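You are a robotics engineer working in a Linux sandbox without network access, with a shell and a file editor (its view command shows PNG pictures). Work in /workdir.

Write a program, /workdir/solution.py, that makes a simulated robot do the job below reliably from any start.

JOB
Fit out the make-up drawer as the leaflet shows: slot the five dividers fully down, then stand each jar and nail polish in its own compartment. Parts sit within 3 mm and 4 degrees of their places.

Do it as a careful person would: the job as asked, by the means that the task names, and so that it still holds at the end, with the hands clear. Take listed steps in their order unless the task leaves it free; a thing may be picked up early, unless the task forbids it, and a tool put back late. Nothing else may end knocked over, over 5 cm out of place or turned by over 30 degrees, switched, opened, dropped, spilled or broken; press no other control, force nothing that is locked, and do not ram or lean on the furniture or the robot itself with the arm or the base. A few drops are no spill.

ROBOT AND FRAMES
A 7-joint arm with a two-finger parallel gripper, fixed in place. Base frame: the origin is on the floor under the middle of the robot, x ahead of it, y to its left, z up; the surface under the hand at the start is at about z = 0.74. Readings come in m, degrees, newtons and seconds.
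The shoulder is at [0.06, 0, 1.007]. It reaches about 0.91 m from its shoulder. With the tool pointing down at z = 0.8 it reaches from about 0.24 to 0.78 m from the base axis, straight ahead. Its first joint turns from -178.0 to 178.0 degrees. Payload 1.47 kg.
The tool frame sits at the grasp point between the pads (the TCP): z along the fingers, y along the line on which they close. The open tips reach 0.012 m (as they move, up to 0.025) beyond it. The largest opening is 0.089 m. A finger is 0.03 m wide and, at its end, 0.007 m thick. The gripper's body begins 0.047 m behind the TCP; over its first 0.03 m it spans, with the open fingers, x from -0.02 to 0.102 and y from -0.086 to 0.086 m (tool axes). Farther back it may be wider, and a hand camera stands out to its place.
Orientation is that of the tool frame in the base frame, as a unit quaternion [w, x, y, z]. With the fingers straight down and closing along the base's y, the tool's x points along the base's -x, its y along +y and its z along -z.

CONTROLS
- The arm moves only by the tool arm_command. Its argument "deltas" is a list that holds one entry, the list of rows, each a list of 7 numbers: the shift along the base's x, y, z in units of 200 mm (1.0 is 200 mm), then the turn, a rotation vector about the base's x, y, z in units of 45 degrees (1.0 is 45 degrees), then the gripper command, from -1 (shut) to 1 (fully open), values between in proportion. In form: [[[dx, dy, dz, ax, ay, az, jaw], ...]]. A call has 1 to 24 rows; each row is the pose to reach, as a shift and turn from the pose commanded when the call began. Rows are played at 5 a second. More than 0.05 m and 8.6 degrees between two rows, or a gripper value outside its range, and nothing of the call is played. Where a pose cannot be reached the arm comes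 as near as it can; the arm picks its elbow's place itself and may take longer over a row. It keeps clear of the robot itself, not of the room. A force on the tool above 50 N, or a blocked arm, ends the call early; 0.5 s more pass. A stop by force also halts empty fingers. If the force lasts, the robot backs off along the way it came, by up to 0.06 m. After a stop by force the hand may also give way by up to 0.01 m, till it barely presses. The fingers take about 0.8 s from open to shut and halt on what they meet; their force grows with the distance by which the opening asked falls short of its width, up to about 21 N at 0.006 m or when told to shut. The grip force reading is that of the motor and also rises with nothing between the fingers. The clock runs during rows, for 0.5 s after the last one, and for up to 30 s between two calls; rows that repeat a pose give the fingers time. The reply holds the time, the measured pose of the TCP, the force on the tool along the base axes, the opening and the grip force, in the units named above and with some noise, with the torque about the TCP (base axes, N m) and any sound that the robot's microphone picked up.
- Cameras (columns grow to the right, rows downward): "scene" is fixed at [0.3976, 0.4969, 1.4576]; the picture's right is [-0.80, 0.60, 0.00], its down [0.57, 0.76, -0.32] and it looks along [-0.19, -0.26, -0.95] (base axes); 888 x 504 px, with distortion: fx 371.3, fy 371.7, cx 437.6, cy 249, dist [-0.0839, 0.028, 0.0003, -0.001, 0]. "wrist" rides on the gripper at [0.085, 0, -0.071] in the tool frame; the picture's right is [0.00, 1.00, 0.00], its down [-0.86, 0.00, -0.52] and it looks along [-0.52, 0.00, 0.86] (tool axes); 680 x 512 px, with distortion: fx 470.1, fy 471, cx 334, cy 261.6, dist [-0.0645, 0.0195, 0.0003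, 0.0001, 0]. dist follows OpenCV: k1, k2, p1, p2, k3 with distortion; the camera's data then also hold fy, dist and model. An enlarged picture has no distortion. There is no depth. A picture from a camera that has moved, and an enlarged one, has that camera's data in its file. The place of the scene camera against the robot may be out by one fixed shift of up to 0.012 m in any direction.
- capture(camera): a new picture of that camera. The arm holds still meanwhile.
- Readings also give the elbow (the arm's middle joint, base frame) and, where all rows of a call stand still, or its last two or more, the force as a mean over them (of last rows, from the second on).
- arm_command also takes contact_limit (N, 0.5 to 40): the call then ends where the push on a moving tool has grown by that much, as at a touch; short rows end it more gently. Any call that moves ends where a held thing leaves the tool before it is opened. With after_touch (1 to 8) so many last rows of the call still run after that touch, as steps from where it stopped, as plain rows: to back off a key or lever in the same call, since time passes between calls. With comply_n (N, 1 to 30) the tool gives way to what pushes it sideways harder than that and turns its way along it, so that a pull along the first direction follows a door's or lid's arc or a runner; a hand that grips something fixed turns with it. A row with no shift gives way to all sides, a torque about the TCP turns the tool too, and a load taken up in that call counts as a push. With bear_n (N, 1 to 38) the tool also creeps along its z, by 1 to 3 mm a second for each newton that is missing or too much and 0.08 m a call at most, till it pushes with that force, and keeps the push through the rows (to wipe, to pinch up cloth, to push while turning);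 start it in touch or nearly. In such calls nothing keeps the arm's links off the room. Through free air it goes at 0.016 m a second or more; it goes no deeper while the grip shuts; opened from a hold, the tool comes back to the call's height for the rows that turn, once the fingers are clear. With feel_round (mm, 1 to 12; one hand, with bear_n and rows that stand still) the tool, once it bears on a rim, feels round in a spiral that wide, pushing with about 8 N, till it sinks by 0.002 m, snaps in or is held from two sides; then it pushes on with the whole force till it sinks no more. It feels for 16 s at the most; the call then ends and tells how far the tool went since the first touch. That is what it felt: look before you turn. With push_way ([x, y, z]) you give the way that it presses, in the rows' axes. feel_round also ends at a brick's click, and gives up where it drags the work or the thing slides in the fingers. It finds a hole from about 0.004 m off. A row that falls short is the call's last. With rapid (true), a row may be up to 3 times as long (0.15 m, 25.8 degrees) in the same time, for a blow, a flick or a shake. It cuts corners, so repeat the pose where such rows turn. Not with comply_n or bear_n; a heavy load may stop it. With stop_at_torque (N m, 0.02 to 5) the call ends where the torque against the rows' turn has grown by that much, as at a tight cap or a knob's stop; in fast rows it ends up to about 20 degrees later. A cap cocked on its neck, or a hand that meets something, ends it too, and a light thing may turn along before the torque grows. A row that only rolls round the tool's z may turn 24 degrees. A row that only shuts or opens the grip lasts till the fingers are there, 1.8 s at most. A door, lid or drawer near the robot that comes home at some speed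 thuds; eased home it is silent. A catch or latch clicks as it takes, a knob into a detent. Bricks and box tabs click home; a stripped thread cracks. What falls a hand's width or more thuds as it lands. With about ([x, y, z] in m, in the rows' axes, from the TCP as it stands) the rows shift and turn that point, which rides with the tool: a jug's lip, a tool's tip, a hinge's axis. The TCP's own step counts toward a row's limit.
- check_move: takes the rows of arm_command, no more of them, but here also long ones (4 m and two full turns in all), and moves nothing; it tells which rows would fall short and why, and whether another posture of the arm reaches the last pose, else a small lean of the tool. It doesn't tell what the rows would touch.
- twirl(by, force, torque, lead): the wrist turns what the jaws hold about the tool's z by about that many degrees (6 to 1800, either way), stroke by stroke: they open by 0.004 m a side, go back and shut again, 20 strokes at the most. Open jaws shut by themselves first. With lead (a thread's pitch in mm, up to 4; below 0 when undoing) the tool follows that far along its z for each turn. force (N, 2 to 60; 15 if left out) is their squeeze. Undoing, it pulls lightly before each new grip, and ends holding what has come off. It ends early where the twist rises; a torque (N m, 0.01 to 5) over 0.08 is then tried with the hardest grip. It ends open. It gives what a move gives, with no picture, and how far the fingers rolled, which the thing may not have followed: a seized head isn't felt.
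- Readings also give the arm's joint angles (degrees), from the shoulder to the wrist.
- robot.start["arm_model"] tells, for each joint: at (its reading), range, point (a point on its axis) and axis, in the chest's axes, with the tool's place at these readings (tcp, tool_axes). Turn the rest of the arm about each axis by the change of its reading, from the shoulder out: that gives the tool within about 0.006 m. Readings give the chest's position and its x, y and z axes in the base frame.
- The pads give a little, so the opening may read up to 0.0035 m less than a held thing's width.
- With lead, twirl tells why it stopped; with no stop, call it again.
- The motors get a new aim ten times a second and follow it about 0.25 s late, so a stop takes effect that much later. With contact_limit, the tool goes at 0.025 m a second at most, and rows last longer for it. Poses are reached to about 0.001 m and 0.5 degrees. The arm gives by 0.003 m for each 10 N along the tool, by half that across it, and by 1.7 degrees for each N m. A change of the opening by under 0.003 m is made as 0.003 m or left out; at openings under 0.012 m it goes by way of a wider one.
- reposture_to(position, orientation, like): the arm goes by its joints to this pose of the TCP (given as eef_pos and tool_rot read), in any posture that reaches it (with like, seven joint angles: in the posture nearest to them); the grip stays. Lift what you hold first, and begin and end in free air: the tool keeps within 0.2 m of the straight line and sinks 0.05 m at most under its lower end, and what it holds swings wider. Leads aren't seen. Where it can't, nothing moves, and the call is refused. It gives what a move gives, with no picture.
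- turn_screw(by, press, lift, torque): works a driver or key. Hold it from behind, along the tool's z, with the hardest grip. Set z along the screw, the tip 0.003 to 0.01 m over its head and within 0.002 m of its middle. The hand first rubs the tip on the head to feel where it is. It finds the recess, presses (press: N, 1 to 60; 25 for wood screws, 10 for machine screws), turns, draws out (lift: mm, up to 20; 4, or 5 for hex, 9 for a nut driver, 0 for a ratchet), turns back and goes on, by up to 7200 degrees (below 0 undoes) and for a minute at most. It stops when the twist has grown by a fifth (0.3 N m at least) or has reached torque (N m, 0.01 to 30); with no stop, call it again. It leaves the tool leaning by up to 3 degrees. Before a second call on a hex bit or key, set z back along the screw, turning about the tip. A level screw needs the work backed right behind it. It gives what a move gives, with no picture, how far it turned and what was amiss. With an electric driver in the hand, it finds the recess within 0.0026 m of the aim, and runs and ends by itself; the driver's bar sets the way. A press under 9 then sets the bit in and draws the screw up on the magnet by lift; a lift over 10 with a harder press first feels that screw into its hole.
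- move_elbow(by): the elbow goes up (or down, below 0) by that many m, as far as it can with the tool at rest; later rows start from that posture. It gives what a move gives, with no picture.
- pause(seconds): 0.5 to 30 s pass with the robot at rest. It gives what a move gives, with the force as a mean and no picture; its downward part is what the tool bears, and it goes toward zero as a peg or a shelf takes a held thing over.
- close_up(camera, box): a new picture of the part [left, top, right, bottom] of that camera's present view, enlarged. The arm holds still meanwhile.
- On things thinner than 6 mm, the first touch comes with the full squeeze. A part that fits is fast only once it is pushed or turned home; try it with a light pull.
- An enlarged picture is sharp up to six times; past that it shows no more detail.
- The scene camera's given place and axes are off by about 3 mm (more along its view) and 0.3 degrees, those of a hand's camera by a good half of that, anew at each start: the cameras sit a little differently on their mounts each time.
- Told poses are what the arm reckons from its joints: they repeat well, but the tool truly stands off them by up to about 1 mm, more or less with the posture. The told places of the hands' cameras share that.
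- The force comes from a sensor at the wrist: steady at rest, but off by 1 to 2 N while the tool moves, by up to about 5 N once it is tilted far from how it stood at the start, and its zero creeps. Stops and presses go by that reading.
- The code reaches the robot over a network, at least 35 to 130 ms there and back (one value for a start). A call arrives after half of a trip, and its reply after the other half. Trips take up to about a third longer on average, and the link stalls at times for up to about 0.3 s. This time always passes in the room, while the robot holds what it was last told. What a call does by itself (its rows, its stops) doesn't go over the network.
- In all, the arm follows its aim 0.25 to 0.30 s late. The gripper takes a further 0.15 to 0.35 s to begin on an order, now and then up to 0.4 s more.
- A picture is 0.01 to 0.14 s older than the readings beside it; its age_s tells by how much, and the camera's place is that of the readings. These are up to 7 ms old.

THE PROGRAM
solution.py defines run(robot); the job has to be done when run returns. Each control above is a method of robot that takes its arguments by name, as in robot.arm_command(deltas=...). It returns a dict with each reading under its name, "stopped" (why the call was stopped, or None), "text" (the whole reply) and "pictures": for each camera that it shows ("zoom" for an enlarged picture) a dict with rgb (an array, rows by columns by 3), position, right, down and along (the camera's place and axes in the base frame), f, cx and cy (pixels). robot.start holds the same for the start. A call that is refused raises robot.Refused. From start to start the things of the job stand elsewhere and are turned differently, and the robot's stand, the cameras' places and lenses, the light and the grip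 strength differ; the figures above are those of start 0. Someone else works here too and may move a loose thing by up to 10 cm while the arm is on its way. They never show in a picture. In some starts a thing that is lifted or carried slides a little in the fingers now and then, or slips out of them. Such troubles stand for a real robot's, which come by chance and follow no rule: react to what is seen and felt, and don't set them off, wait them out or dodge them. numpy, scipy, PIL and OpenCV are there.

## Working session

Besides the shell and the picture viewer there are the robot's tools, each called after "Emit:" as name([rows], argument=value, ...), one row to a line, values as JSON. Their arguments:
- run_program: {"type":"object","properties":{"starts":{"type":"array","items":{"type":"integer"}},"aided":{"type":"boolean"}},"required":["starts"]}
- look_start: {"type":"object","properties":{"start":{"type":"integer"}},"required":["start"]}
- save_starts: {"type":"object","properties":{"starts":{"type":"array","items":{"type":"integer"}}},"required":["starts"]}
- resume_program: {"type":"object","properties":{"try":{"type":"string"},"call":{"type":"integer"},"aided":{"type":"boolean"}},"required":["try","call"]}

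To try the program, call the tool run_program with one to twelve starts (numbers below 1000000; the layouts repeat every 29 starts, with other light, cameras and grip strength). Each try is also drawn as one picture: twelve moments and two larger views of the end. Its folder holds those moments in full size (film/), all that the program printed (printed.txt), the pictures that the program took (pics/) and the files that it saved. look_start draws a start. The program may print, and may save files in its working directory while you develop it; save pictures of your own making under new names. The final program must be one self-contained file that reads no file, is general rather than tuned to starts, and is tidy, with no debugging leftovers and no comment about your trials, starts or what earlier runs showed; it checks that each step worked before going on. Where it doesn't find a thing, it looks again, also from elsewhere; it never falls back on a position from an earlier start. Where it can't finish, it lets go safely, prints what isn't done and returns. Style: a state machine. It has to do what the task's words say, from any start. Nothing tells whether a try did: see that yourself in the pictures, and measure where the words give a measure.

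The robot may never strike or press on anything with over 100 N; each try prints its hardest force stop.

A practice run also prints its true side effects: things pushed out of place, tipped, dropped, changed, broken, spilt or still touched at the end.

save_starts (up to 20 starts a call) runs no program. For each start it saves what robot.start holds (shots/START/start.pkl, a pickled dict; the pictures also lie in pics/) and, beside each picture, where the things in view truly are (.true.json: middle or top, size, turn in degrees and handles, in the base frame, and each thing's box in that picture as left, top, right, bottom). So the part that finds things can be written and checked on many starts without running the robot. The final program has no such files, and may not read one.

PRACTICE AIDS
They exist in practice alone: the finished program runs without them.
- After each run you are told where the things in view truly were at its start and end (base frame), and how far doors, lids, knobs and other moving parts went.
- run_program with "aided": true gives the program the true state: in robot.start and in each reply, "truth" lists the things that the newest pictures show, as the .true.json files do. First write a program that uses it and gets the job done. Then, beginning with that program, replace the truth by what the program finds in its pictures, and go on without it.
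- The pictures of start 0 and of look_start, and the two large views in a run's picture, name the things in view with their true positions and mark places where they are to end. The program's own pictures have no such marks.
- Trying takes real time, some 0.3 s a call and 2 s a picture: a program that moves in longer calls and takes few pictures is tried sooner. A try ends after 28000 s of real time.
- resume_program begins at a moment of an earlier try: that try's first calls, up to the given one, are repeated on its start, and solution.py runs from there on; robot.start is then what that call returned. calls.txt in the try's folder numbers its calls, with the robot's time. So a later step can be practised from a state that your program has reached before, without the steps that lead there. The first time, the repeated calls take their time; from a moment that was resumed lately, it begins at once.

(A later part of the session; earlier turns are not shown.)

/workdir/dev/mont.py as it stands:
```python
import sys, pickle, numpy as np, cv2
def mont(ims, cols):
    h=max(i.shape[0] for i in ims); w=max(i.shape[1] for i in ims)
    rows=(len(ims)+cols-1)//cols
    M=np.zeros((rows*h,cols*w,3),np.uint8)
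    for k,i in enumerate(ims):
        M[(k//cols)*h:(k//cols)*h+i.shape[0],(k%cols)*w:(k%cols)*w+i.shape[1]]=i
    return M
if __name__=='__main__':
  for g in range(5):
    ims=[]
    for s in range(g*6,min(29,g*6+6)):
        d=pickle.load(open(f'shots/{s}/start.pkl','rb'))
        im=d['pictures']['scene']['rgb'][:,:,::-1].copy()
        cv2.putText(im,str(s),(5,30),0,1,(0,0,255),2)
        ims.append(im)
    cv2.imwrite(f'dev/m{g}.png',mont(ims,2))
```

```bash
cd /workdir; cat dev/src/p2_vision.py
```

```text
# ---------------------------------------------------------------- pictures

# Hue (degrees), its tolerance, and the range of saturation.
COLOURS = {'pink': (341, 20, 0.17, 0.56), 'blue': (213, 15, 0.38, 1.1),
           'yellow': (52, 11, 0.42, 1.1), 'red': (358, 14, 0.56, 1.1),
           'purple': (270, 26, 0.33, 1.1), 'teal': (174, 22, 0.47, 1.1),
           WOOD: (30, 15, 0.38, 1.1), GREEN: (150, 55, 0.09, 0.48)}

# Mixes of red, green and blue that are higher on the first material than on the second.
CONTRAST = {(WHITE, WOOD): (-0.45, 0, 1), (WHITE, GREEN): (1, -0.6, 0), (WOOD, GREEN): (1, -1, 0)}


def ramp(value, middle, width):
    return np.clip((value - middle) / width + 0.5, 0, 1)


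class View:
    """A picture freed of distortion, with its camera. `hidden` marks pixels of no use."""
    BORDER = 20

    def __init__(self, picture):
        f, cx, cy = picture['f'], picture['cx'], picture['cy']
        lens = np.array([[f, 0, cx], [0, picture.get('fy', f), cy], [0, 0, 1]])
        self.f, self.centre = f, np.array([cx, cy]) + self.BORDER
        flat = np.array([[f, 0, self.centre[0]], [0, f, self.centre[1]], [0, 0, 1]])
        height, width = picture['rgb'].shape[:2]
        self.size = (width + 2 * self.BORDER, height + 2 * self.BORDER)
        x, y = cv2.initUndistortRectifyMap(lens, np.array(picture.get('dist', np.zeros(5)), float),
                                           None, flat, self.size, cv2.CV_32FC1)
        self.rgb = cv2.remap(picture['rgb'].astype(np.float32), x, y, cv2.INTER_CUBIC,
                             borderMode=cv2.BORDER_REPLICATE).clip(0, 255)
        self.hidden = ((x < 1) | (y < 1) | (x > width - 2) | (y > height - 2)).astype(np.uint8)
        left, _, right = np.linalg.svd(np.column_stack([picture[k] for k in ('right', 'down', 'along')]))
        self.told = make_pose(picture['position'], left @ right)
        self.pose = self.told
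        self._maps = {}

    def correct(self, mounting):
        self.pose = nudge(self.told, mounting)

    @property
    def eye(self):
        return self.pose[:3, 3]

    def project(self, points):
        seen = (points - self.eye) @ self.pose[:3, :3]
        return seen[..., :2] / np.maximum(seen[..., 2:], 1e-3) * self.f + self.centre

    def rays(self, pixels):
        flat = (np.asarray(pixels, float) - self.centre) / self.f
        return unit(np.concatenate([flat, np.ones_like(flat[..., :1])], -1) @ self.pose[:3, :3].T)

    def on_level(self, pixels, z):
        rays = self.rays(pixels)
        return self.eye + rays * (z - self.eye[2]) / np.minimum(rays[..., 2:], -1e-3)

    @staticmethod
    def sample(image, pixels, outside=0.0):
        grid = pixels.reshape(pixels.shape[0], -1, 2).astype(np.float32)
        values = cv2.remap(image, grid, None, cv2.INTER_LINEAR, borderValue=(outside,) * 3)
        return values.reshape(pixels.shape[:-1] + image.shape[2:])

    def shows(self, pixels):
        return self.sample(self.hidden, pixels, 1) == 0

    def outline(self, points):
        """The convex outline of some points in the picture."""
        return cv2.convexHull(self.project(points).clip(-2e4, 2e4).astype(np.float32))[:, 0]

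    def hide(self, points):
        cv2.fillConvexPoly(self.hidden, self.outline(points).round().astype(np.int32), 1)

    @cached_property
    def hsv(self):
        return cv2.split(cv2.cvtColor(cv2.GaussianBlur(self.rgb, (0, 0), 0.8) / 255, cv2.COLOR_RGB2HSV))

    @cached_property
    def darkness(self):
        return -0.6 * np.log(cv2.GaussianBlur(self.rgb, (0, 0), 0.6).max(2) + 12)

    def likeness(self, colour):
        """How much each pixel looks like a colour or a material, from 0 to 1."""
        if colour not in self._maps:
            hue, saturation, value = self.hsv
            if colour == WHITE:
                like = ramp(-saturation, -0.30, 0.12) * ramp(value, 0.45, 0.6) * (1 - self.likeness(GREEN))
            else:
                middle, tolerance, low, high = COLOURS[colour]
                off = abs((hue - middle + 180) % 360 - 180)
                like = (ramp(-off, -tolerance, 6) * ramp(saturation, low, 0.08)
                        * ramp(-saturation, -high, 0.08) * ramp(value, 0.08, 0.05))
            self._maps[colour] = like.astype(np.float32)
        return self._maps[colour]


# ---------------------------------------------------------------- fitting models to pictures

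def cast(eye, rays, things, ground):
    """The material that each ray meets first, and how far away."""
    material = np.full(len(rays), ground)
    distance = (TABLE_Z - eye[2]) / np.minimum(rays[:, 2], -1e-3)
    for thing in things:
        far, kind = thing.hit(eye, rays)
        nearer = far < distance
        material[nearer], distance[nearer] = kind[nearer], far[nearer]
    return material, distance


def search_level(view, start, pattern, reach, yaws, step):
    """Try a grid of level poses round `start`; return the best and its score (0 to 1).

    pattern(pose) lists pairs of an image and the points where that image should be bright."""
    span = np.arange(-reach, reach + step / 2, step)
    shifts = np.array([(x, y, 0) for x, y in product(span, span) if np.hypot(x, y) <= reach + step / 2])
    moved = (shifts @ view.pose[:3, :3]).astype(np.float32)
    best = (start, 0.0)
    for yaw in yaws:
        pose, scores = start @ level_pose((0, 0, 0), yaw), []
        for image, points in pattern(pose):
            spots = ((points - view.eye) @ view.pose[:3, :3]).astype(np.float32) + moved[:, None]
            pixels = spots[..., :2] / np.maximum(spots[..., 2:], 1e-3) * view.f + view.centre
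            scores.append(view.sample(image, pixels, 0.35).mean(1))
        score = np.mean(scores, 0)
        if score.max() > best[1]:
            best = (shifted(pose, shifts[score.argmax()]), float(score.max()))
    return best


def search_body(view, body, reach, yaws, step, ground):
    """search_level for a thing made of boxes, by the colours of its materials."""
    low, high = body.boxes[:, :3].min(0), body.boxes[:, 3:6].max(0)
    margin = np.array([0.03, 0.03, 0])
    aims = np.random.default_rng(0).uniform(low - margin, high + margin, (2000, 3))
    blur = max(0.5, 0.4 * step * view.f / np.linalg.norm(body.pose[:3, 3] - view.eye))
    images = {m: cv2.GaussianBlur(np.where(view.hidden, np.float32(0.35), view.likeness(m)), (0, 0), blur)
              for m in (WHITE, WOOD, GREEN)}

    def pattern(pose):
        rays = unit(apply(pose, aims) - view.eye)
        material, distance = cast(view.eye, rays, [body.at(pose)], ground)
        points = view.eye + rays * distance[:, None]
        return [(image, points[material == m][:160]) for m, image in images.items() if (material == m).sum() > 10]
    return search_level(view, body.pose, pattern, reach, yaws, step)


def seek_body(view, body, reach, yaw_reach, ground=GREEN):
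    """search_body from coarse to fine."""
    step, yaw_step = np.clip(reach / 12, 0.004, 0.014), min(10 * DEG, yaw_reach / 3)
    pose, _ = search_body(view, body, reach, np.arange(-yaw_reach, yaw_reach * 1.01, yaw_step), step, ground)
    pose, _ = search_body(view, body.at(pose), 2 * step, np.linspace(-1, 1, 7) * yaw_step, step / 2.5, ground)
    return search_body(view, body.at(pose), 0.005, np.linspace(-1.5, 1.5, 7) * DEG, 0.001, ground)


def seek_drawer(view):
    """Search all of the arm's range that a view shows for the drawer, its front toward the robot."""
    best = (None, 0.0)
    for azimuth in np.arange(-180, 180, 30) * DEG:
        seed = level_pose(0.57 * heading(azimuth) + BOARD_Z * UP, azimuth - np.pi / 2)
        if view.shows(view.project(apply(seed, [(0, 0, 0), (0, 0.15, 0), (0, -0.15, 0)]))).any():
            best = max(best, seek_body(view, Body(drawer_boxes(), seed), 0.24, 90 * DEG), key=lambda b: b[1])
    pose, score = best
    if pose is not None and pose[:2, 1] @ pose[:2, 3] < 0:
        pose = pose @ level_pose((0, 0, 0), np.pi)
    return pose, score



@lru_cache(maxsize=32)
def edge_points(boxes, spacing=0.006):
    """Points along the edges of the boxes, the edges' directions, and weights."""
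    boxes, points, ways, weights = np.array(boxes), [], [], []
    for box, axis in product(boxes[boxes[:, 6] != OTHER], range(3)):
        length = box[3 + axis] - box[axis]
        if length > 0.012:
            along, weight = np.linspace(0.004, length - 0.004, int(length / spacing)), 1.0
        elif axis == 1 and np.all(boxes[:, 6] == WOOD):
            along, weight = [length / 2], 2.0
        else:
            continue
        for t, corner in product(along, product((0, 1), repeat=2)):
            share = np.insert(np.array(corner, float), axis, t / length)
            points.append(box[:3] + share * (box[3:6] - box[:3]))
            ways.append(np.eye(3)[axis])
            weights.append(weight)
    return np.array(points), np.array(ways), np.array(weights)


def profiles(view, image, pixels, normals, reach):
    """An image's values on short lines across an outline, at half-pixel steps."""
    steps = np.arange(-reach - 1, reach + 1.01, 0.5)
    along = normals[:, ::-1] * (1, -1)
    grid = (pixels[:, None, None] + normals[:, None, None] * steps[:, None, None]
            + along[:, None, None] * np.array([-1.5, -0.5, 0.5, 1.5])[:, None])
    return view.sample(image, grid).mean(2), steps


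def steepest(values, steps):
    """Where each profile rises most, and how much; nothing if that is at one of its ends."""
    rise = values[:, 4:] - values[:, :-4] + values[:, 3:-1] - values[:, 1:-3]
    rows, peak = np.arange(len(rise)), rise.argmax(1)
    inner = np.clip(peak, 1, rise.shape[1] - 2)
    a, b, c = rise[rows, inner - 1], rise[rows, inner], rise[rows, inner + 1]
    place = steps[2:-2][inner] + np.clip(0.25 * (a - c) / np.minimum(a - 2 * b + c, -1e-6), -0.5, 0.5)
    return place, np.where(peak == inner, b, 0.0)


@dataclass
class Marks:
    """Edge points of a model, each with the spot and normal found for it in a view."""
    view: View
    points: np.ndarray
    pixels: np.ndarray
    normals: np.ndarray
    weights: np.ndarray
    expected: int

    def misses(self, pose):
        return ((self.view.project(apply(pose, self.points)) - self.pixels) * self.normals).sum(1)


def box_marks(view, body, others, ground, reach):
    """Look for the edges of a thing made of boxes where it stands out against another material."""
    points, ways, weights = edge_points(tuple(map(tuple, body.boxes)))
    world = apply(body.pose, points)
    pixels = view.project(world)
    along = view.project(apply(body.pose, points + ways * 0.001)) - pixels
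    normals = unit(along)[:, ::-1] * (-1, 1)
    keep = ((np.linalg.norm(along, axis=1) > 0.25) & view.shows(pixels + normals * (reach + 2))
            & view.shows(pixels - normals * (reach + 2)))
    sides = {}
    for offset in (-0.3, 0.3, -2.5, 2.5):
        rays = view.rays(pixels[keep] + normals[keep] * offset)
        material, distance = np.full(len(keep), OTHER), np.zeros(len(keep))
        material[keep], distance[keep] = cast(view.eye, rays, [body, *others], ground)
        sides[offset] = material, distance
        keep &= material != OTHER
        if offset == 0.3:
            depth = np.minimum(distance, sides[-0.3][1]) - np.linalg.norm(world - view.eye, axis=1)
            keep &= (material != sides[-0.3][0]) & (abs(depth) < 0.002) & (abs(distance - sides[-0.3][1]) > 0.003)
        elif abs(offset) > 1:
            keep &= material == sides[np.sign(offset) * 0.3][0]
    points, pixels, normals, weights = points[keep], pixels[keep], normals[keep], weights[keep]
    if not keep.any():
        return Marks(view, points, pixels, normals, weights, 0)
    mixes = np.array([CONTRAST[b, a] if (b, a) in CONTRAST else -np.array(CONTRAST[a, b])
                      for a, b in zip(sides[-0.3][0][keep], sides[0.3][0][keep])])
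    colours, steps = profiles(view, view.rgb, pixels, normals, reach)
    place, rise = steepest((colours * mixes[:, None]).sum(2), steps)
    found = rise > 10
    pixels = pixels + normals * place[:, None]
    return Marks(view, points[found], pixels[found], normals[found], weights[found], len(found))


def outline_points(view, pose, rings, count):
    """Points of a turned part that make its outline in a view, their pixels and inward normals."""
    points = ring_points(rings)
    pixels = view.project(apply(pose, points))
    loop = cv2.convexHull(pixels.astype(np.float32), returnPoints=False)[:, 0]
    loop = np.append(loop, loop[0])
    sides = np.diff(pixels[loop], axis=0)
    run = np.concatenate([[0], np.cumsum(np.linalg.norm(sides, axis=1))])
    at = np.linspace(0, run[-1], count, endpoint=False)
    points = np.column_stack([np.interp(at, run, column) for column in points[loop].T])
    normals = unit(sides)[np.searchsorted(run, at, 'right') - 1][:, ::-1] * (-1, 1)
    return points, view.project(apply(pose, points)), normals


def turned_marks(view, item, others, ground, reach):
    """Look for the outline of the coloured body and of the black cap."""
    parts, found, expected = SHAPES[item.kind], [], 0
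    from_top = apply(invert(item.pose), view.eye)[2] > parts[0][-1][0]
    for index, rings in enumerate(parts):
        points, pixels, normals = outline_points(view, item.pose, rings, 24 if index else 60)
        keep = view.shows(pixels + normals * 3) & view.shows(pixels - normals * 3)
        for offset in (-1.5, 1.5):
            distance = cast(view.eye, view.rays(pixels + normals * offset), others, ground)[1]
            keep &= distance > np.linalg.norm(apply(item.pose, points) - view.eye, axis=1) - 0.008
        if len(parts) > 1 and (index == 0 or not from_top):
            cover = view.outline(apply(item.pose, ring_points(parts[1 - index])))
            keep &= [cv2.pointPolygonTest(cover, tuple(p), True) < -2 for p in pixels.tolist()]
        if keep.any():
            points, pixels, normals = points[keep], pixels[keep], normals[keep]
            image = view.darkness if index else view.likeness(item.colour)
            place, rise = steepest(*profiles(view, image, pixels, normals, reach))
            pixels = pixels + normals * place[:, None]
            good = (rise > 0.3) & view.shows(pixels - normals * 2)
            found.append(np.column_stack([points, pixels, normals, np.full(len(good), 1 - index / 2)])[good])
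            expected += len(good)
    rows = np.vstack(found or [np.zeros((0, 8))])
    return Marks(view, rows[:, :3], rows[:, 3:5], rows[:, 5:7], rows[:, 7], expected)


@dataclass
class Fit:
    """A fitted pose, the share and number of edge points that bear it out, and its uncertainty."""
    pose: np.ndarray
    support: float = 0.0
    count: int = 0
    sigma: np.ndarray = field(default_factory=lambda: np.ones(6))
    marks: list = field(default_factory=list)


def solve(misses, start, spread, scale):
    """Robust least squares with a prior round zero. Returns the values and their uncertainty."""
    def terms(x):
        r = misses(x * spread) / scale
        return np.concatenate([np.sign(r) * np.sqrt(np.log1p(r * r)), x])
    result = least_squares(terms, start / spread, method='lm', max_nfev=30 * len(start))
    return result.x * spread, np.sqrt(np.diag(np.linalg.inv(result.jac.T @ result.jac))) * spread


def fit_thing(views, thing, spread, others=(), ground=WHITE, reaches=(7, 4, 2.5, 2)):
    """Fit a thing's edges to the views; `spread` tells how far each part of its pose may be off."""
    find_marks = box_marks if isinstance(thing, Body) else turned_marks
    spread, change = np.array(spread), np.zeros(6)
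    for reach in reaches:
        guess = thing.at(nudge(thing.pose, change))
        marks = [find_marks(view, guess, others, ground, reach) for view in views]
        if sum(len(m.points) for m in marks) < 12:
            return Fit(thing.pose)

        def misses(change):
            pose = nudge(thing.pose, change)
            return np.concatenate([m.misses(pose) * m.weights for m in marks])
        change, sigma = solve(misses, change, spread, max(0.7, reach / 3))
    pose = nudge(thing.pose, change)
    count = int(sum((abs(m.misses(pose)) < 1.5).sum() for m in marks))
    return Fit(pose, count / sum(m.expected for m in marks), count, sigma, marks)


def calibrate(fits):
    """The hand camera's error of mounting, from fits of a level body in several views."""
    groups, anchors = [], []
    for fit in fits:
        if not anchors or gap(fit.pose, anchors[-1])[0] > 0.012 or gap(fit.pose, anchors[-1])[1] > 1.5 * DEG:
            anchors.append(level_pose((*fit.pose[:2, 3], BOARD_Z), yaw_of(fit.pose)))
        groups.append(len(anchors) - 1)
    spread = np.concatenate([[0.002] * 3, [0.2 * DEG] * 3, [0.01, 0.01, 0.02] * len(anchors),
                             [0.0002] * 3 * len(fits)])

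    def misses(x):
        places = x[6:6 + 3 * len(anchors)].reshape(-1, 3)
        slack = x[6 + 3 * len(anchors):].reshape(-1, 3)
        terms = []
        for fit, group, shift in zip(fits, groups, slack):
            marks = fit.marks[0]
            marks.view.correct(x[:6])
            pose = anchors[group] @ level_pose((*places[group, :2], 0), places[group, 2])
            terms.append(marks.misses(shifted(pose, shift)))
        return np.concatenate(terms)
    return solve(misses, np.zeros(len(spread)), spread, 1.0)[0][:6]
```

```bash
cd /workdir; cat dev/src/p3_find.py; cat dev/src/p4_arm.py
```

```text
# ---------------------------------------------------------------- finding jars and nail polishes

FREE = (0.03, 0.03, 0.03, 40 * DEG, 40 * DEG, 0.1 * DEG)
STANDING = (0.02, 0.02, 0.001, 0.3 * DEG, 0.3 * DEG, 0.1 * DEG)


def blob_rays(view, item):
    """Rays to the patches of the item's colour that are about as large as it is."""
    mask = ((view.likeness(item.colour) > 0.5) & (view.hidden == 0)).astype(np.uint8)
    mask = cv2.morphologyEx(mask, cv2.MORPH_OPEN, np.ones((3, 3), np.uint8))
    _, _, stats, centres = cv2.connectedComponentsWithStats(mask)
    _, height, radius = item.cylinders[0]
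    rays = []
    for area, centre in sorted(zip(stats[1:, 4], centres[1:]), key=lambda blob: -blob[0])[:12]:
        scale = np.linalg.norm(view.on_level(centre, BOARD_Z + height / 2) - view.eye) / view.f
        if 0.25 < area * scale ** 2 / (2 * radius * height) < 3:
            rays.append(view.rays(centre))
    return rays


def item_seeds(views, item):
    """Points where the middle of the item may be: where rays cross, or meet its height."""
    lines = [(view.eye, ray) for view in views for ray in blob_rays(view, item)]
    crossings = []
    for (a, way_a), (b, way_b) in combinations(lines, 2):
        if np.linalg.norm(a - b) > 0.05 and way_a @ way_b < 0.985:
            s, t = np.linalg.lstsq(np.column_stack([way_a, -way_b]), b - a, rcond=None)[0]
            p, q = a + s * way_a, b + t * way_b
            if np.linalg.norm(p - q) < 0.018 and TABLE_Z < p[2] < TABLE_Z + 0.13:
                crossings.append((np.linalg.norm(p - q), (p + q) / 2))
    z = BOARD_Z + item.cylinders[0][1] / 2
    points = [point for _, point in sorted(crossings, key=lambda c: c[0])]
    points += [eye + ray * (z - eye[2]) / ray[2] for eye, ray in lines if ray[2] < -0.2]
    seeds = []
    for point in points:
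        if all(np.linalg.norm(point - seed) > 0.025 for seed in seeds):
            seeds.append(point)
    return seeds


def groove_contrast(views, pose):
    """How much a jar stands out along the line where the groove under its lid should be."""
    contrasts = [0.0]
    for view in views:
        eye = apply(invert(pose), view.eye)
        arc = [0.0245 * heading(np.arctan2(eye[1], eye[0]) + angle) for angle in np.linspace(-0.8, 0.8, 17)]
        heights = GROOVE_Z + np.linspace(-0.005, 0.005, 21)
        pixels = view.project(apply(pose, np.add(arc, UP * heights[:, None, None])))
        seen = view.shows(pixels).all(0)
        if np.hypot(*eye[:2]) > 0.35 * abs(eye[2]) and seen.sum() > 5:
            shade = np.log(view.sample(view.rgb, pixels)[:, seen] + 12)
            before, after = shade[4:-4] - shade[:-8], shade[4:-4] - shade[8:]
            line = np.where(before * after > 0, np.minimum(abs(before), abs(after)), 0).max(2)
            contrasts.append(np.median(line, axis=1).max())
    return max(contrasts)


def locate_item(views, item, others, near=None):
    """Fit the item to the views in every likely place and posture; return the best fit."""
    half = item.cylinders[0][1] / 2
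    turns = 4 if item.kind == 'jar' else 8
    postures = [np.eye(3)] + [axes_from(UP, heading(k * np.pi / 4)) for k in range(turns)]
    seeds = [seed for seed in item_seeds(views, item) if near is None or np.linalg.norm(seed - near) < 0.16]
    guesses = [] if item.pose is None else [item.pose]
    guesses += [make_pose(seed - axes[:, 2] * half, axes) for axes in postures for seed in seeds[:5]]
    best = Fit(item.pose)
    for guess in guesses:
        fit = fit_thing(views, item.at(guess), FREE, others, reaches=(14, 8, 4, 3))
        if fit.count > 25 and fit.support > best.support and TABLE_Z < item.at(fit.pose).middle[2] < TABLE_Z + 0.13:
            best = fit
        if best.support > 0.85:
            break
    if best.support and item.kind == 'jar':
        flipped = best.pose @ make_pose(2 * half * UP, turn((np.pi, 0, 0)))
        evidence = groove_contrast(views, flipped) - groove_contrast(views, best.pose)
        if evidence + 0.02 * (flipped[2, 2] - best.pose[2, 2]) > 0:
            best = replace(best, pose=flipped)
    return best


# ---------------------------------------------------------------- the leaflet

# The card's frame: in the middle of its foot, x to the right, y up along its face.
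CARD = make_pose((0, 0, 0), turn((60 * DEG, 0, 0)))
CARD_HALF, CARD_HEIGHT = 0.213, 0.306
RULES_ACROSS = [((-0.2, y), (0.2, y)) for y in (0.010, 0.1416, 0.2735)]
RULES_UPWARD = [((x, 0.010), (x, 0.2735)) for x in (-0.2026, -0.1018, 0.2026)] + [
    ((0.0, 0.1416), (0.0, 0.2735)), ((0.1018, 0.1416), (0.1018, 0.2735)), ((0.0508, 0.010), (0.0508, 0.1416))]
PLAN_MIDDLE, PLAN_SCALE = np.array([0.1265, 0.0717]), 0.429


def on_card(pose, points):
    points = np.asarray(points)
    return apply(pose @ CARD, np.concatenate([points, np.zeros_like(points[..., :1])], -1))


def seek_leaflet(view, guess):
    """Find the leaflet by the rules between its panels, in a view that has it upright."""
    light = -view.darkness
    ridges = [ramp(np.minimum(np.roll(light, 3, axis), np.roll(light, -3, axis)) - light, 0.025, 0.03)
              for axis in (0, 1)]
    lines = [np.vstack([np.linspace(a, b, 24) for a, b in rules]) for rules in (RULES_ACROSS, RULES_UPWARD)]
    pose, score = guess, 0.0
    for reach, yaw_reach, step, width in ((0.11, 14 * DEG, 0.004, 5), (0.008, 2 * DEG, 0.001, 2)):
        images = [cv2.dilate(cv2.blur(ridge, shape[::-1]), np.ones((width, width), np.uint8))
                  for ridge, shape in zip(ridges, ((1, 5), (5, 1)))]
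        pose, score = search_level(view, pose, lambda p: [(i, on_card(p, x)) for i, x in zip(images, lines)],
                                   reach, np.linspace(-yaw_reach, yaw_reach, 21), step)
    return pose, score


def read_plan(view, pose):
    """The compartment that the leaflet's view from above gives to each colour, if all are legible."""
    disc = ring_points(tuple((0, radius) for radius in (0.003, 0.005, 0.007, 0.009)), 16)[:, :2]
    pixels = view.project(on_card(pose, PLAN_MIDDLE + PLAN_SCALE * np.array(COMPARTMENTS)[:, None] + disc))
    shares = np.array([view.sample(view.likeness(colour), pixels).mean(1) for colour, _ in ITEMS])
    rows, cells = linear_sum_assignment(-shares)
    note('plan shares', shares[rows, cells].round(2), cells)
    if shares[rows, cells].min() < 0.1:
        return None
    return {colour: COMPARTMENTS[cell] for (colour, _), cell in zip(ITEMS, cells)}

# ---------------------------------------------------------------- the hand and what is in its way

FULL_OPENING = 0.0887
CAMERA_PLACE = np.array([0.085, 0.0, -0.071])
CAMERA_WAY = unit([-0.52, 0.0, 0.86])
PAD_HALF, PAD_LENGTH = 0.0155, 0.038


def tip_reach(opening):
    """How far the finger tips lie beyond the TCP; the fingers ride on 55 mm links."""
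    return np.sqrt(0.055 ** 2 - (0.0355 - (FULL_OPENING - opening) / 2) ** 2) - 0.030


def finger_boxes(opening):
    """Pad and back rib of the finger on the tool's +y side."""
    y, tip = opening / 2, tip_reach(opening)
    return [((-PAD_HALF, y, tip - PAD_LENGTH), (PAD_HALF, y + 0.007, tip)),
            ((-0.012, y + 0.007, tip - 0.052), (0.012, y + 0.0135, tip - 0.008))]


@lru_cache(maxsize=None)
def hand_points(opening):
    """Points on the skin of the hand, in the tool's frame."""
    finger = np.vstack([box_skin(low, high, 0.007) for low, high in finger_boxes(opening)])
    joint = np.array([0, opening / 2 + 0.016, tip_reach(opening) - 0.044])
    knuckle = np.array([0, 0.055 + 0.385 * opening, -0.039 - 0.28 * opening])
    link = np.vstack([np.linspace(joint + (x, 0, 0), knuckle + (x / 2, 0, 0), 6) for x in (-0.015, 0, 0.015)]
                     + [np.linspace(knuckle, (0, 0.052, -0.090), 4)])
    camera = box_skin((-0.014, -0.014, -0.026), (0.014, 0.014, 0.002), 0.014)
    rest = [link, link * (1, -1, 1),
            box_skin((-0.024, -0.050, -0.075), (0.024, 0.050, -0.047), 0.013),
            box_skin((-0.034, -0.050, -0.160), (0.034, 0.050, -0.085), 0.025),
            box_skin((-0.057, -0.017, -0.122), (-0.034, 0.017, -0.080), 0.017),
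            box_skin((-0.042, -0.048, -0.290), (0.042, 0.048, -0.185), 0.035),
            np.linspace((0.035, 0, -0.117), (0.075, 0, -0.088), 4),
            apply(make_pose(CAMERA_PLACE, axes_from((1, 0, 0), CAMERA_WAY)), camera)]
    return np.vstack([finger, finger * (1, -1, 1), *rest])


def clearance(tool, opening, things):
    """The least distance of the hand from the things and from the table."""
    points = apply(tool, hand_points(round(opening, 3)))
    least = points[:, 2].min() - TABLE_Z
    for thing in things:
        if least > 0:
            least = min(least, thing.distance(points))
    return least


def camera_aim(target, distance, yaw, lean=0.0):
    """The tool pose that puts the target in the middle of the hand's picture.

    The camera stands on the side `yaw`; `lean` swings the fingers toward that side,
    and at 31 degrees the camera looks straight down."""
    axes = axes_from(heading(yaw), heading(yaw) * np.sin(lean) - UP * np.cos(lean))
    return make_pose(target - axes @ (CAMERA_WAY * distance + CAMERA_PLACE), axes)


# ---------------------------------------------------------------- the arm

class Trouble(Exception):
    """A step did not work."""


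class Kinematics:
    """The arm's joints, for planning postures with the elbow up."""
    LEAST_BEND = 36 * DEG

    def __init__(self, start):
        model, chest = start['arm_model'], np.array(start['chest position'])
        self.rest = np.radians(model['at'])
        self.limits = np.radians(model['range']) + (4 * DEG, -4 * DEG)
        self.limits[3, 0] = self.LEAST_BEND
        self.pivots, self.axes = np.array(model['point']) + chest, unit(model['axis'])
        self.tool = make_pose(np.array(model['tcp']) + chest, np.transpose(model['tool_axes']))
        self.shoulder = self.pivots[0]

    def forward(self, joints):
        frame, axes, pivots = np.eye(4), [], []
        for axis, pivot, angle in zip(self.axes, self.pivots, joints - self.rest):
            axes.append(frame[:3, :3] @ axis)
            pivots.append(apply(frame, pivot))
            spin = turn(axis * angle)
            frame = frame @ make_pose(pivot - spin @ pivot, spin)
        return frame @ self.tool, np.array(axes), np.array(pivots)

    def polar(self, pose):
        """A tool pose as azimuth, radius, height, spin about the tool and two parts of lean."""
        x, y = pose[:2, 3] - self.shoulder[:2]
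        azimuth = np.arctan2(y, x)
        axes = turn(-UP * azimuth) @ pose[:3, :3]
        lean = unit(np.cross(-UP, axes[:, 2])) * np.arccos(np.clip(-axes[2, 2], -1, 1))
        return np.array([azimuth, np.hypot(x, y), pose[2, 3], yaw_of(turn(-lean) @ axes), *lean[:2]])

    def from_polar(self, values):
        azimuth, radius, z, spin, *lean = values
        axes = turn(UP * azimuth) @ turn([*lean, 0]) @ axes_from(heading(spin), -UP)
        return make_pose(self.shoulder * (1, 1, 0) + radius * heading(azimuth) + z * UP, axes)

    def solve(self, pose):
        """Joint angles for a tool pose, or None if it is out of comfortable reach."""
        azimuth, _, _, spin, _, _ = self.polar(pose)
        joints = np.array([azimuth, 0.3, 0.0, 1.6, 0.0, 1.1, -spin])
        last = np.inf
        for count in range(40):
            tool, axes, pivots = self.forward(joints)
            error = np.concatenate([pose[:3, 3] - tool[:3, 3],
                                    0.3 * cv2.Rodrigues(pose[:3, :3] @ tool[:3, :3].T)[0][:, 0]])
            size = np.linalg.norm(error)
            if size < 3e-4:
                return joints
            if count > 6 and size > 0.97 * last:
                break
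            last = size
            jacobian = np.vstack([np.cross(axes, tool[:3, 3] - pivots).T, 0.3 * axes.T])
            jacobian[:, 2] = 0
            change = jacobian.T @ np.linalg.solve(jacobian @ jacobian.T + 1e-4 * np.eye(6), error)
            joints = np.clip(joints + change * min(1, 0.5 / abs(change).max()), *self.limits.T)
        return None

    def reaches(self, *poses):
        return all(self.solve(pose) is not None for pose in poses)


class Arm:
    """Moves, grips and pictures. `aim` is the pose that was commanded last."""
    TRAVEL_Z = 0.93

    def __init__(self, robot):
        self.robot, self.reading = robot, robot.start
        self.kinematics = Kinematics(robot.start)
        self.aim = self.pose
        self.asked = 0.0 if robot.start['finger_force'] > 8 else self.opening
        self.mounting = np.zeros(6)
        self.free_radius = 0.62

    @property
    def pose(self):
        w, x, y, z = self.reading['tool_rot']
        return make_pose(self.reading['eef_pos'], Rotation.from_quat([x, y, z, w]).as_matrix())

    @property
    def opening(self):
        return self.reading['gripper_width']

    @property
    def holding(self):
        return self.asked == 0 and self.opening > 0.0015

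    @property
    def wrench(self):
        return np.array([self.reading['force'], self.reading['torque']])

    def play(self, path, **options):
        """Go through the poses of a path. Returns why the arm stopped early, or None."""
        jaw = float(np.clip(2 * self.asked / FULL_OPENING - 1, -1, 1))
        for first in range(0, len(path), 20):
            part = path[first:first + 20]
            rows = [[*((pose[:3, 3] - self.aim[:3, 3]) / 0.2),
                     *(turn_vector(pose[:3, :3] @ self.aim[:3, :3].T) / (45 * DEG)), jaw] for pose in part]
            self.reading = self.robot.arm_command(deltas=[np.array(rows).tolist()], **options)
            self.aim = part[-1]
            distance, angle = gap(self.pose, self.aim)
            if self.reading['stopped'] or distance > 0.006 or angle > 2 * DEG:
                self.aim = self.pose
                return self.reading['stopped'] or 'the arm fell short'
        return None

    def follow(self, path):
        stop = self.play(path)
        if stop:
            raise Trouble(stop)

    def line(self, goal, step):
        distance, angle = gap(self.aim, goal)
        count = int(np.ceil(max(distance / step, angle / min(7 * DEG, 6 * step), 1)))
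        spin = turn_vector(goal[:3, :3] @ self.aim[:3, :3].T)
        return [make_pose(self.aim[:3, 3] + (goal[:3, 3] - self.aim[:3, 3]) * share,
                          turn(spin * share) @ self.aim[:3, :3])
                for share in np.arange(1, count + 1) / count]

    def move(self, goal, step=0.025):
        """Go straight to a pose through free air."""
        if max(gap(self.aim, goal)) > 1e-4:
            self.follow(self.line(goal, step) + [goal])

    def settle(self, goal):
        """Go slowly to a pose and stand there for a steady reading of the force."""
        self.follow(self.line(goal, 0.003) + [goal] * 3)

    def true_up(self, goal):
        """Go to a pose, then take out what the arm misses it by."""
        self.move(goal, 0.01)
        self.aim = self.pose
        self.settle(goal)

    def feel(self, goal, limit, step=0.003):
        """Go straight to a pose, but stop at a touch. Returns True if it touched."""
        stop = self.play(self.line(goal, step) + [goal], contact_limit=limit)
        if stop and 'left the tool' in stop:
            raise Trouble(stop)
        return bool(stop)

    def swing(self, goal):
        """Go round the shoulder, keeping the last joint within its range."""
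        a, b = self.kinematics.polar(self.aim), self.kinematics.polar(goal)
        b[0] = a[0] + wrap(b[0] - a[0])
        fine = [self.kinematics.from_polar(a + (b - a) * share) for share in np.linspace(0, 1, 41)]
        distance, angle = np.array([gap(p, q) for p, q in zip(fine, fine[1:])]).max(0) * 40
        count = int(np.ceil(1.4 * max(distance / 0.035, angle / (8 * DEG), 0.5)))
        eased = np.arange(1, count + 1) / count
        eased -= 0.39 * np.sin(2 * np.pi * eased) / (2 * np.pi)
        self.follow([self.kinematics.from_polar(a + (b - a) * share) for share in eased] + [goal])

    def raised(self, pose, z, radius=np.inf):
        """The pose lifted to a height, and drawn in to a radius or as far as reach demands."""
        lifted = shifted(pose, UP * max(0.0, z - pose[2, 3]))
        inward = unit(-pose[:3, 3] * (1, 1, 0))
        least = max(0.0, np.hypot(*pose[:2, 3]) - radius - max(0.0, lifted[2, 3] - self.TRAVEL_Z) / 2)
        options = (shifted(lifted, inward * (least + d)) for d in np.arange(0, 0.15, 0.01))
        return next((option for option in options if self.kinematics.reaches(option)), lifted)

    def travel(self, goal):
        """Take the empty hand to a pose by way of free air, with the elbow up."""
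        above = self.raised(goal, self.TRAVEL_Z, self.free_radius)
        joints = self.kinematics.solve(above)
        if joints is None:
            raise Trouble('a pose is out of reach')
        self.move(self.raised(self.aim, self.TRAVEL_Z), 0.035)
        self.move(self.raised(self.aim, self.TRAVEL_Z, self.free_radius), 0.035)
        x, y, z, w = Rotation.from_matrix(above[:3, :3]).as_quat().tolist()
        try:
            self.reading = self.robot.reposture_to(position=above[:3, 3].tolist(), orientation=[w, x, y, z],
                                                   like=np.degrees(joints).tolist())
        except self.robot.Refused:
            self.swing(above)
        if self.reading['stopped'] or gap(self.pose, above)[0] > 0.006:
            self.aim = self.pose
            raise Trouble(self.reading['stopped'] or 'the arm fell short')
        self.aim = above
        self.move(self.raised(goal, self.TRAVEL_Z), 0.035)
        self.move(goal)

    def carry(self, goal, z, overhang):
        """Take a held thing, which sticks out by `overhang`, to a pose by way of the height z."""
        self.move(self.raised(self.aim, z), 0.015)
        self.move(self.raised(self.aim, z, self.free_radius - overhang))
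        self.swing(self.raised(goal, z, self.free_radius - overhang))
        self.move(self.raised(goal, z))
        self.move(goal, 0.015)

    def grip(self, opening):
        if abs(opening - self.asked) > 1e-4:
            self.asked = opening
            self.play([self.aim])

    def view(self, camera='wrist'):
        view = View(self.robot.capture(camera=camera)['pictures'][camera])
        if camera == 'wrist':
            view.correct(self.mounting)
            for (low, high), side in product(finger_boxes(self.opening), (1, -1)):
                view.hide(apply(self.pose, corners(np.subtract(low, 0.001), np.add(high, 0.001)) * (1, side, 1)))
        return view
```

```bash
cd /workdir; cat dev/src/p7_job.py; cat dev/build.sh; cat dev/wrap.py; cat dev/dv.py
```

```text
# ---------------------------------------------------------------- the job

LEVEL = (0.02, 0.02, 0.0005, 0.1 * DEG, 0.1 * DEG, 3 * DEG)
LOOSE = (0.02, 0.02, 0.004, 0.5 * DEG, 0.5 * DEG, 3 * DEG)
IN_RACK = (0.01, 0.005, 0.0005, 0.2 * DEG, 0.1 * DEG, 2 * DEG)
IN_SLOT = (0.0005, 0.0003, 0.01, 0.5 * DEG, 3 * DEG, 0.1 * DEG)
HALF_TURN = level_pose((0, 0, 0), np.pi)
WIDE = (14, 8, 4, 2.5, 2)

# Heights over its seat (mm) at which a divider is felt on its way down: closely spaced
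# where it enters the walls, the slots and the notches.
DESCENT = {'long': (65, 62.5, 60.5, 58.5, 53, 46, 43.5, 41.5, 39, 32, 24, 15, 7),
           'short': (75, 72.5, 70.5, 68.5, 64, 61.5, 59, 53, 46, 43.5, 41.5, 39, 31, 22, 19.5, 17, 12, 7)}


@dataclass(eq=False)
class Part:
    """A divider or an item: its model, and its place in the drawer's frame."""
    name: str
    kind: str
    model: object
    place: np.ndarray = None
    done: bool = False
    tries: int = 0


def dead_band(value, width):
    return np.sign(value) * np.maximum(abs(value) - width, 0)


class Job:
    def __init__(self, robot):
        self.arm = Arm(robot)
        self.kinematics = self.arm.kinematics
        self.drawer = self.board = None
        self.leaflets, self.dividers, self.items = [], [], []
        self.part = self.hold = None

    def run(self):
        state = self.find_drawer
        while state:
            try:
                state = state()
            except Trouble:
                state = self.recover

    # -- what is known of the scene

    def fitted_drawer(self):
        """The drawer with the dividers that are in it."""
        boxes = [placed_boxes(d.model.boxes, d.place) for d in self.dividers if d.done]
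        return Body(np.vstack([self.drawer.boxes, *boxes]), self.drawer.pose)

    def surroundings(self, but=None):
        """All things that have been found, apart from the drawer and its dividers."""
        parts = [d for d in self.dividers if not d.done] + self.items
        things = [p.model for p in parts if p is not but and p.model.pose is not None]
        return [thing for thing in (self.board, *self.leaflets, *things) if thing]

    def scene(self, but=None):
        return [self.fitted_drawer(), *self.surroundings(but)]

    def in_drawer(self, x, y, z):
        return apply(self.drawer.pose, (x, y, z))

    @property
    def back(self):
        """The direction from the drawer's front to its back."""
        return yaw_of(self.drawer.pose) + np.pi / 2

    # -- looking

    def look(self, target, distance, yaw, lean=0.0):
        """A picture of the target from the hand, which leans further out if it has to."""
        for more in np.arange(0, 46, 5) * DEG:
            pose = camera_aim(target, distance, yaw, lean + more)
            if self.kinematics.reaches(pose) and clearance(pose, FULL_OPENING, self.scene()) > 0.02:
                self.arm.travel(pose)
                self.arm.grip(FULL_OPENING)
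                return self.arm.view()
        raise Trouble('no pose to look from')

    def track_drawer(self, view, spread=LEVEL):
        """Fit the drawer in a view, searching for it if it has been moved."""
        ground = WHITE if self.board else GREEN
        drawer, others = self.fitted_drawer(), self.surroundings()
        fit = fit_thing([view], drawer, spread, others, ground)
        if fit.support < 0.7:
            pose, _ = seek_body(view, drawer, 0.12, 24 * DEG)
            fit = max(fit, fit_thing([view], drawer.at(pose), spread, others, ground, WIDE), key=lambda f: f.count)
        note('drawer', fit)
        if fit.support < 0.55 or fit.count < 50:
            raise Trouble('the drawer is not seen')
        self.drawer.pose = level_pose((*fit.pose[:2, 3], BOARD_Z), yaw_of(fit.pose))
        return fit

    # -- states: getting to know the scene

    def find_drawer(self):
        pose, score = seek_drawer(View(self.arm.robot.start['pictures']['scene']))
        self.drawer = Body(drawer_boxes(), pose)
        view = self.look(self.in_drawer(0, 0.02, 0), 0.45, self.back, 31 * DEG)
        self.drawer.pose, score = seek_body(view, self.drawer, 0.12, 24 * DEG)
        self.fits = [self.track_drawer(view, LOOSE)]
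        return self.calibrate_camera

    def calibrate_camera(self):
        fits = self.fits
        for side in (np.pi / 2, -np.pi / 2, 0):
            view = self.look(self.in_drawer(0, 0, 0.02), 0.29, self.back + side, 10 * DEG)
            fits.append(self.track_drawer(view, LOOSE))
        self.arm.mounting = calibrate(fits)
        note('mounting', self.arm.mounting)
        self.track_drawer(view)
        return self.read_leaflet

    def read_leaflet(self):
        view = self.look(self.in_drawer(0, 0.27, 0.07), 0.47, self.back, 62 * DEG)
        pose, score = seek_leaflet(view, self.drawer.pose @ level_pose((0, 0.24, TABLE_Z - BOARD_Z), 0))
        self.plan = read_plan(view, pose)
        note('leaflet', pose, score, self.plan)
        self.leaflets = [Body(np.array([(-0.21, 0, -0.1, 0.21, 0.3, 0, OTHER)]), pose @ CARD)]
        self.arm.free_radius = pose[:3, 3] @ pose[:3, 1] - 0.07
        return self.survey

    def survey(self):
        views = [self.look(self.in_drawer(x, 0.02, 0), 0.47, self.back, 31 * DEG) for x in (0.26, -0.24)]
        rack = [placed_boxes(divider_boxes(kind), rack_pose(x)) for kind, x in RACK]
        board = Body(np.vstack([board_boxes(), *rack]), self.drawer.pose)
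        pose, score = seek_body(views[1], board, 0.14, 24 * DEG, WHITE)
        fit = fit_thing(views, board.at(pose), LEVEL, [self.drawer], WHITE, WIDE)
        note('board', fit)
        self.board = Body(board_boxes(), level_pose((*fit.pose[:2, 3], BOARD_Z), yaw_of(fit.pose)))
        self.dividers = [Part(f'{kind} divider', kind, Body(divider_boxes(kind), self.board.pose @ rack_pose(x)))
                         for kind, x in RACK]
        return self.next_part

    def next_part(self):
        self.part = next((d for d in self.dividers if not d.done), None)
        return self.find_divider if self.part else None

    def recover(self):
        self.part.tries += 1
        if self.part.tries > 3 or self.arm.holding:
            return None
        self.arm.move(self.arm.raised(self.arm.aim, Arm.TRAVEL_Z))
        return self.find_divider

    # -- states: dividers

    def find_divider(self):
        part = self.part
        pose = part.model.pose
        view = self.look(pose[:3, 3] + UP * 0.02, 0.29, yaw_of(pose), 31 * DEG)
        fit = fit_thing([view], part.model, IN_RACK, self.scene(part))
        note('divider', fit)
        if fit.support < 0.7:
            note('LOST')
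            self.look(pose[:3, 3], 0.45, yaw_of(pose), 31 * DEG)
            self.look(self.in_drawer(0, 0, 0), 0.45, self.back, 31 * DEG)
            return None
        part.model.pose = level_pose((*fit.pose[:2, 3], BOARD_Z + DIVIDER_HEIGHT / 2), yaw_of(fit.pose))
        return self.pick_divider

    def pick_divider(self):
        part, arm = self.part, self.arm
        for lean in np.arange(0, 41, 4) * DEG:
            axes = axes_from((1, 0, 0), (np.sin(lean), 0, -np.cos(lean)))
            grasp = make_pose((0.012 * np.tan(lean), 0, 0) - axes[:, 2] * tip_reach(DIVIDER_THICK), axes)
            tool = part.model.pose @ grasp
            if self.kinematics.reaches(tool, shifted(tool, UP * 0.06)):
                break
        note('lean', lean / DEG)
        arm.travel(shifted(tool, UP * 0.06))
        arm.grip(0.018)
        arm.true_up(shifted(tool, UP * 0.035))
        fit = fit_thing([arm.view()], part.model, (0.0002, *IN_RACK[1:]), self.scene(part), reaches=WIDE)
        note('hover', fit)
        if arm.feel(tool, 6, 0.004):
            raise Trouble('the fingers met something')
        arm.grip(0.0)
        note('gripped', arm.reading)
        if not arm.holding:
            raise Trouble('nothing is between the fingers')
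        self.hold = invert(grasp)
        arm.move(shifted(tool, UP * 0.02), 0.007)
        arm.move(shifted(tool, UP * 0.06), 0.015)
        return self.carry_divider

    def carry_divider(self):
        part, arm = self.part, self.arm
        taken = [d.place[:3, 3] for d in self.dividers if d.done and d.kind == part.kind]
        slot = next(s for s in slot_poses(part.kind) if not any(np.allclose(s[:3, 3], t) for t in taken))
        options = []
        for place in (slot, slot @ HALF_TURN):
            tool = self.drawer.pose @ place @ invert(self.hold)
            if self.kinematics.reaches(tool, shifted(tool, UP * 0.09)):
                options.append((abs(self.kinematics.polar(tool)[3]), place))
        part.place = min(options, key=lambda o: o[0])[1]
        hover = shifted(self.drawer.pose @ part.place @ invert(self.hold), UP * 0.09)
        arm.carry(hover, hover[2, 3], 0.06)
        return self.slot_divider

    def slot_divider(self):
        part, arm = self.part, self.arm
        for _ in range(4):
            part.model.pose = arm.pose @ self.hold
            view = arm.view()
            self.track_drawer(view)
            fit = fit_thing([view], part.model, (0.0002, 0.0005, 0.004, 0.3 * DEG, 4 * DEG, 0.5 * DEG), self.scene(part))
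            note('in hand', fit, np.r_[(invert(part.model.pose) @ fit.pose)[:3, 3], turn_vector((invert(part.model.pose) @ fit.pose)[:3, :3])])
            seat = self.drawer.pose @ part.place
            if np.linalg.norm((seat[:3, 3] - part.model.pose[:3, 3])[:2]) < 0.004:
                break
            arm.move(shifted(seat @ invert(self.hold), UP * 0.09))
        half = DIVIDER_LENGTH[part.kind] / 2
        heights = [h / 1000 for h in DESCENT[part.kind]]
        arm.true_up(shifted(seat @ invert(self.hold), UP * (heights[0] + 0.006)))
        zero, snags = arm.wrench, 0
        while heights:
            arm.settle(shifted(seat @ invert(self.hold), UP * heights[0]))
            force, torque = (arm.wrench - zero) @ seat[:3, :3]
            torque += np.cross(invert(self.hold)[:3, 3] + UP * DIVIDER_HEIGHT / 2, force)
            snagged = force[2] > 5 or (force[2] > 0.8 and abs(torque[1]) > 0.11)
            give = 0.0003 * dead_band(force[:2], 0.5)
            if snagged:
                if abs(force[:2]).max() > 0.6:
                    give = 0.0007 * unit(give)
                elif heights[0] > LINER_TOP:
                    give = np.array([0.0012 * np.sign(torque[1]), 0])
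                snags += 1
                if snags > 12:
                    raise Trouble('the divider does not go in')
            note('h', heights[0] * 1e3, force.round(1), torque.round(2), (give * 1e3).round(1), 'SNAG' * int(snagged))
            seat = seat @ level_pose((*give.clip(-0.0012, 0.0012), 0), 0.0003 * dead_band(torque[2], 0.05) / half ** 2)
            if not snagged:
                heights.pop(0)
        arm.feel(shifted(seat @ invert(self.hold), -UP * 0.006), 7, 0.002)
        note('seated', ((arm.pose @ self.hold)[2, 3] - seat[2, 3]) * 1e3, arm.reading, (invert(self.drawer.pose @ part.place) @ seat)[:3, 3] * 1e3)
        arm.grip(0.014)
        arm.move(shifted(arm.aim, UP * 0.06))
        return self.check_divider

    def check_divider(self):
        part = self.part
        part.model.pose = self.drawer.pose @ part.place
        view = self.look(part.model.pose[:3, 3], 0.3, self.back + (0 if part.kind == 'long' else np.pi / 2), -5 * DEG)
        self.track_drawer(view)
        part.model.pose = self.drawer.pose @ part.place
        fit = fit_thing([view], part.model, IN_SLOT, self.scene(part), reaches=WIDE)
        note('check', fit, part.model.pose)
        part.done = True
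        return self.next_part


def note(*what):
    pass


def run(robot):
    Job(robot).run()
#!/bin/bash
# build.sh [dev]: join the parts; with "dev" add the logging wrapper
cd /workdir
cat dev/src/p*.py > dev/sol.py
cp dev/sol.py solution.py
if [ -n "$1" ]; then cat dev/wrap.py >> solution.py; fi
if [ -n "$2" ]; then cat "$2" >> solution.py; fi
python3 -m py_compile solution.py


# ======== development wrapper (not part of the final program)
import pickle as _pk
_LOG = []
_LAST = {}


def _fmt(x):
    if isinstance(x, Fit):
        return 'Fit(%s yaw %.2f tilt %.2f sup %.2f n %d sig %s)' % ((x.pose[:3, 3] * 1e3).round(1), yaw_of(x.pose) / DEG, tilt_of(x.pose) / DEG, x.support, x.count, np.r_[x.sigma[:3] * 1e3, x.sigma[3:] / DEG].round(2))
    if isinstance(x, dict) and 'eef_pos' in x:
        return 'R(%s F%s T%s w%.1f ff%s %s)' % ((np.array(x['eef_pos']) * 1e3).round(1), x['force'], x['torque'], x['gripper_width'] * 1e3, x['finger_force'], x['stopped'] or '')
    if isinstance(x, np.ndarray) and x.shape == (4, 4):
        return 'P(%s yaw %.2f tilt %.1f)' % ((x[:3, 3] * 1e3).round(1), yaw_of(x) / DEG, tilt_of(x) / DEG)
    if isinstance(x, np.ndarray) and x.shape == (6,):
        return str(np.r_[x[:3] * 1e3, x[3:] / DEG].round(2))
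    if isinstance(x, np.ndarray):
        return str(x.round(4))
    if isinstance(x, float):
        return '%.4g' % x
    return str(x)


def note(*what):
    _LOG.append('[%d] ' % _LAST.get('n', 0) + ' '.join(_fmt(w) for w in what))


class _Proxy:
    def __init__(self, robot):
        self._r, self.start, self.Refused, self.calls = robot, robot.start, robot.Refused, []

    def __getattr__(self, name):
        def call(**kw):
            _LAST['n'] = len(self.calls) + 1
            try:
                r = getattr(self._r, name)(**kw)
            except self.Refused as e:
                self.calls.append((name, kw, 'refused: %s' % e))
                note('REFUSED', name, e)
                raise
            keep = dict(r)
            keep['pictures'] = {c: {k: v for k, v in p.items() if k != 'rgb'} for c, p in r['pictures'].items()}
            self.calls.append((name, kw, keep))
            if r.get('stopped') and 'contact_limit' not in kw:
                note('STOP', name, r['stopped'])
            for line in r['text'].split('\n'):
                if any(w in line for w in ('sound', 'heard', 'thud', 'click', 'out of reach')):
                    note('TEXT', line)
            return r
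        return call


_run = run


def run(robot):
    import traceback, time
    proxy = _Proxy(robot)
    for name, f in list(vars(Job).items()):
        if callable(f) and f.__code__.co_argcount == 1 and not name.startswith('_') and name not in ('run', 'fitted_drawer', 'obstacles', 'holding', 'scene', 'surroundings'):
            def wrapped(self, f=f, name=name):
                note('==', name, getattr(self.part, 'name', ''))
                try:
                    return f(self)
                except Trouble as e:
                    note('TROUBLE', name, e)
                    raise
            wrapped.__name__ = name
            setattr(Job, name, wrapped)
    t0 = time.process_time()
    try:
        _run(proxy)
    except Exception:
        note(traceback.format_exc())
        print('CRASH', traceback.format_exc()[-400:])
    note('cpu', time.process_time() - t0)
    open('log.txt', 'w').write('\n'.join(_LOG) + '\n')
    _pk.dump((robot.start, proxy.calls), open('calls.pkl', 'wb'))
import sys,pickle,glob,json,os; sys.path.insert(0,'/workdir/dev')
from sol import *
from mont import mont
class Run:
    def __init__(self,d):
        self.d=d; self.start,self.calls=pickle.load(open(d+'/calls.pkl','rb')); self.log=open(d+'/log.txt').read()
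        caps=[i for i,(n,k,r) in enumerate(self.calls) if isinstance(r,dict) and r['pictures']]
        files=sorted(f for f in glob.glob(d+'/pics/*.png') if not os.path.basename(f).startswith('000'))
        files.sort(key=lambda f:int(os.path.basename(f).split('_')[0]))
        self.files=dict(zip([c+1 for c in caps],files[len(files)-len(caps):]))
        import re
        m=re.search(r'mounting \[(.*)\]',self.log)
        self.mounting=np.array(m.group(1).split(),float)*[1e-3,1e-3,1e-3,DEG,DEG,DEG] if m else np.zeros(6)
    def reading(self,n):
        k=n-1
        while not(isinstance(self.calls[k][2],dict) and 'eef_pos' in self.calls[k][2]): k-=1
        return self.calls[k][2]
    def tool(self,n):
        r=self.reading(n); w,x,y,z=r['tool_rot']; return make_pose(r['eef_pos'],Rotation.from_quat([x,y,z,w]).as_matrix())
    def truth(self,n): return self.calls[n-1][2].get('truth',[])
    def view(self,n):
        cam,p=list(self.calls[n-1][2]['pictures'].items())[0]
        v=View({**p,'rgb':cv2.imread(self.files[n])[:,:,::-1].copy()})
        if cam=='wrist':
            v.correct(self.mounting)
            for (low,high),side in product(finger_boxes(self.reading(n)['gripper_width']),(1,-1)):
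                v.hide(apply(self.tool(n),corners(np.subtract(low,0.001),np.add(high,0.001))*(1,side,1)))
        return v
    def fitpose(self,tag,before=10**9):
        import re
        ms=[m for m in re.finditer(r'\[(\d+)\] %s (?:Fit|P)\(\[([^\]]*)\] yaw (\S+)'%tag,self.log) if int(m.group(1))<=before]
        m=ms[-1]; p=np.array(m.group(2).split(),float)/1e3
        return level_pose(p,float(m.group(3))*DEG)
def draw(view,fit=None,k=0,scale=1):
    im=view.rgb[:,:,::-1].astype(np.uint8).copy()
    im[view.hidden>0]//=2
    im=cv2.resize(im,None,fx=scale,fy=scale)
    for f in (fit if isinstance(fit,list) else [fit]):
      if f is not None:
        for m in f.marks:
            if m.view is view:
                for p,e in zip(m.pixels,m.misses(f.pose)):
                    cv2.circle(im,tuple(((p+.5)*scale-.5).round().astype(int)),1,(0,255,0) if abs(e)<1 else (0,0,255),-1)
    return im
```

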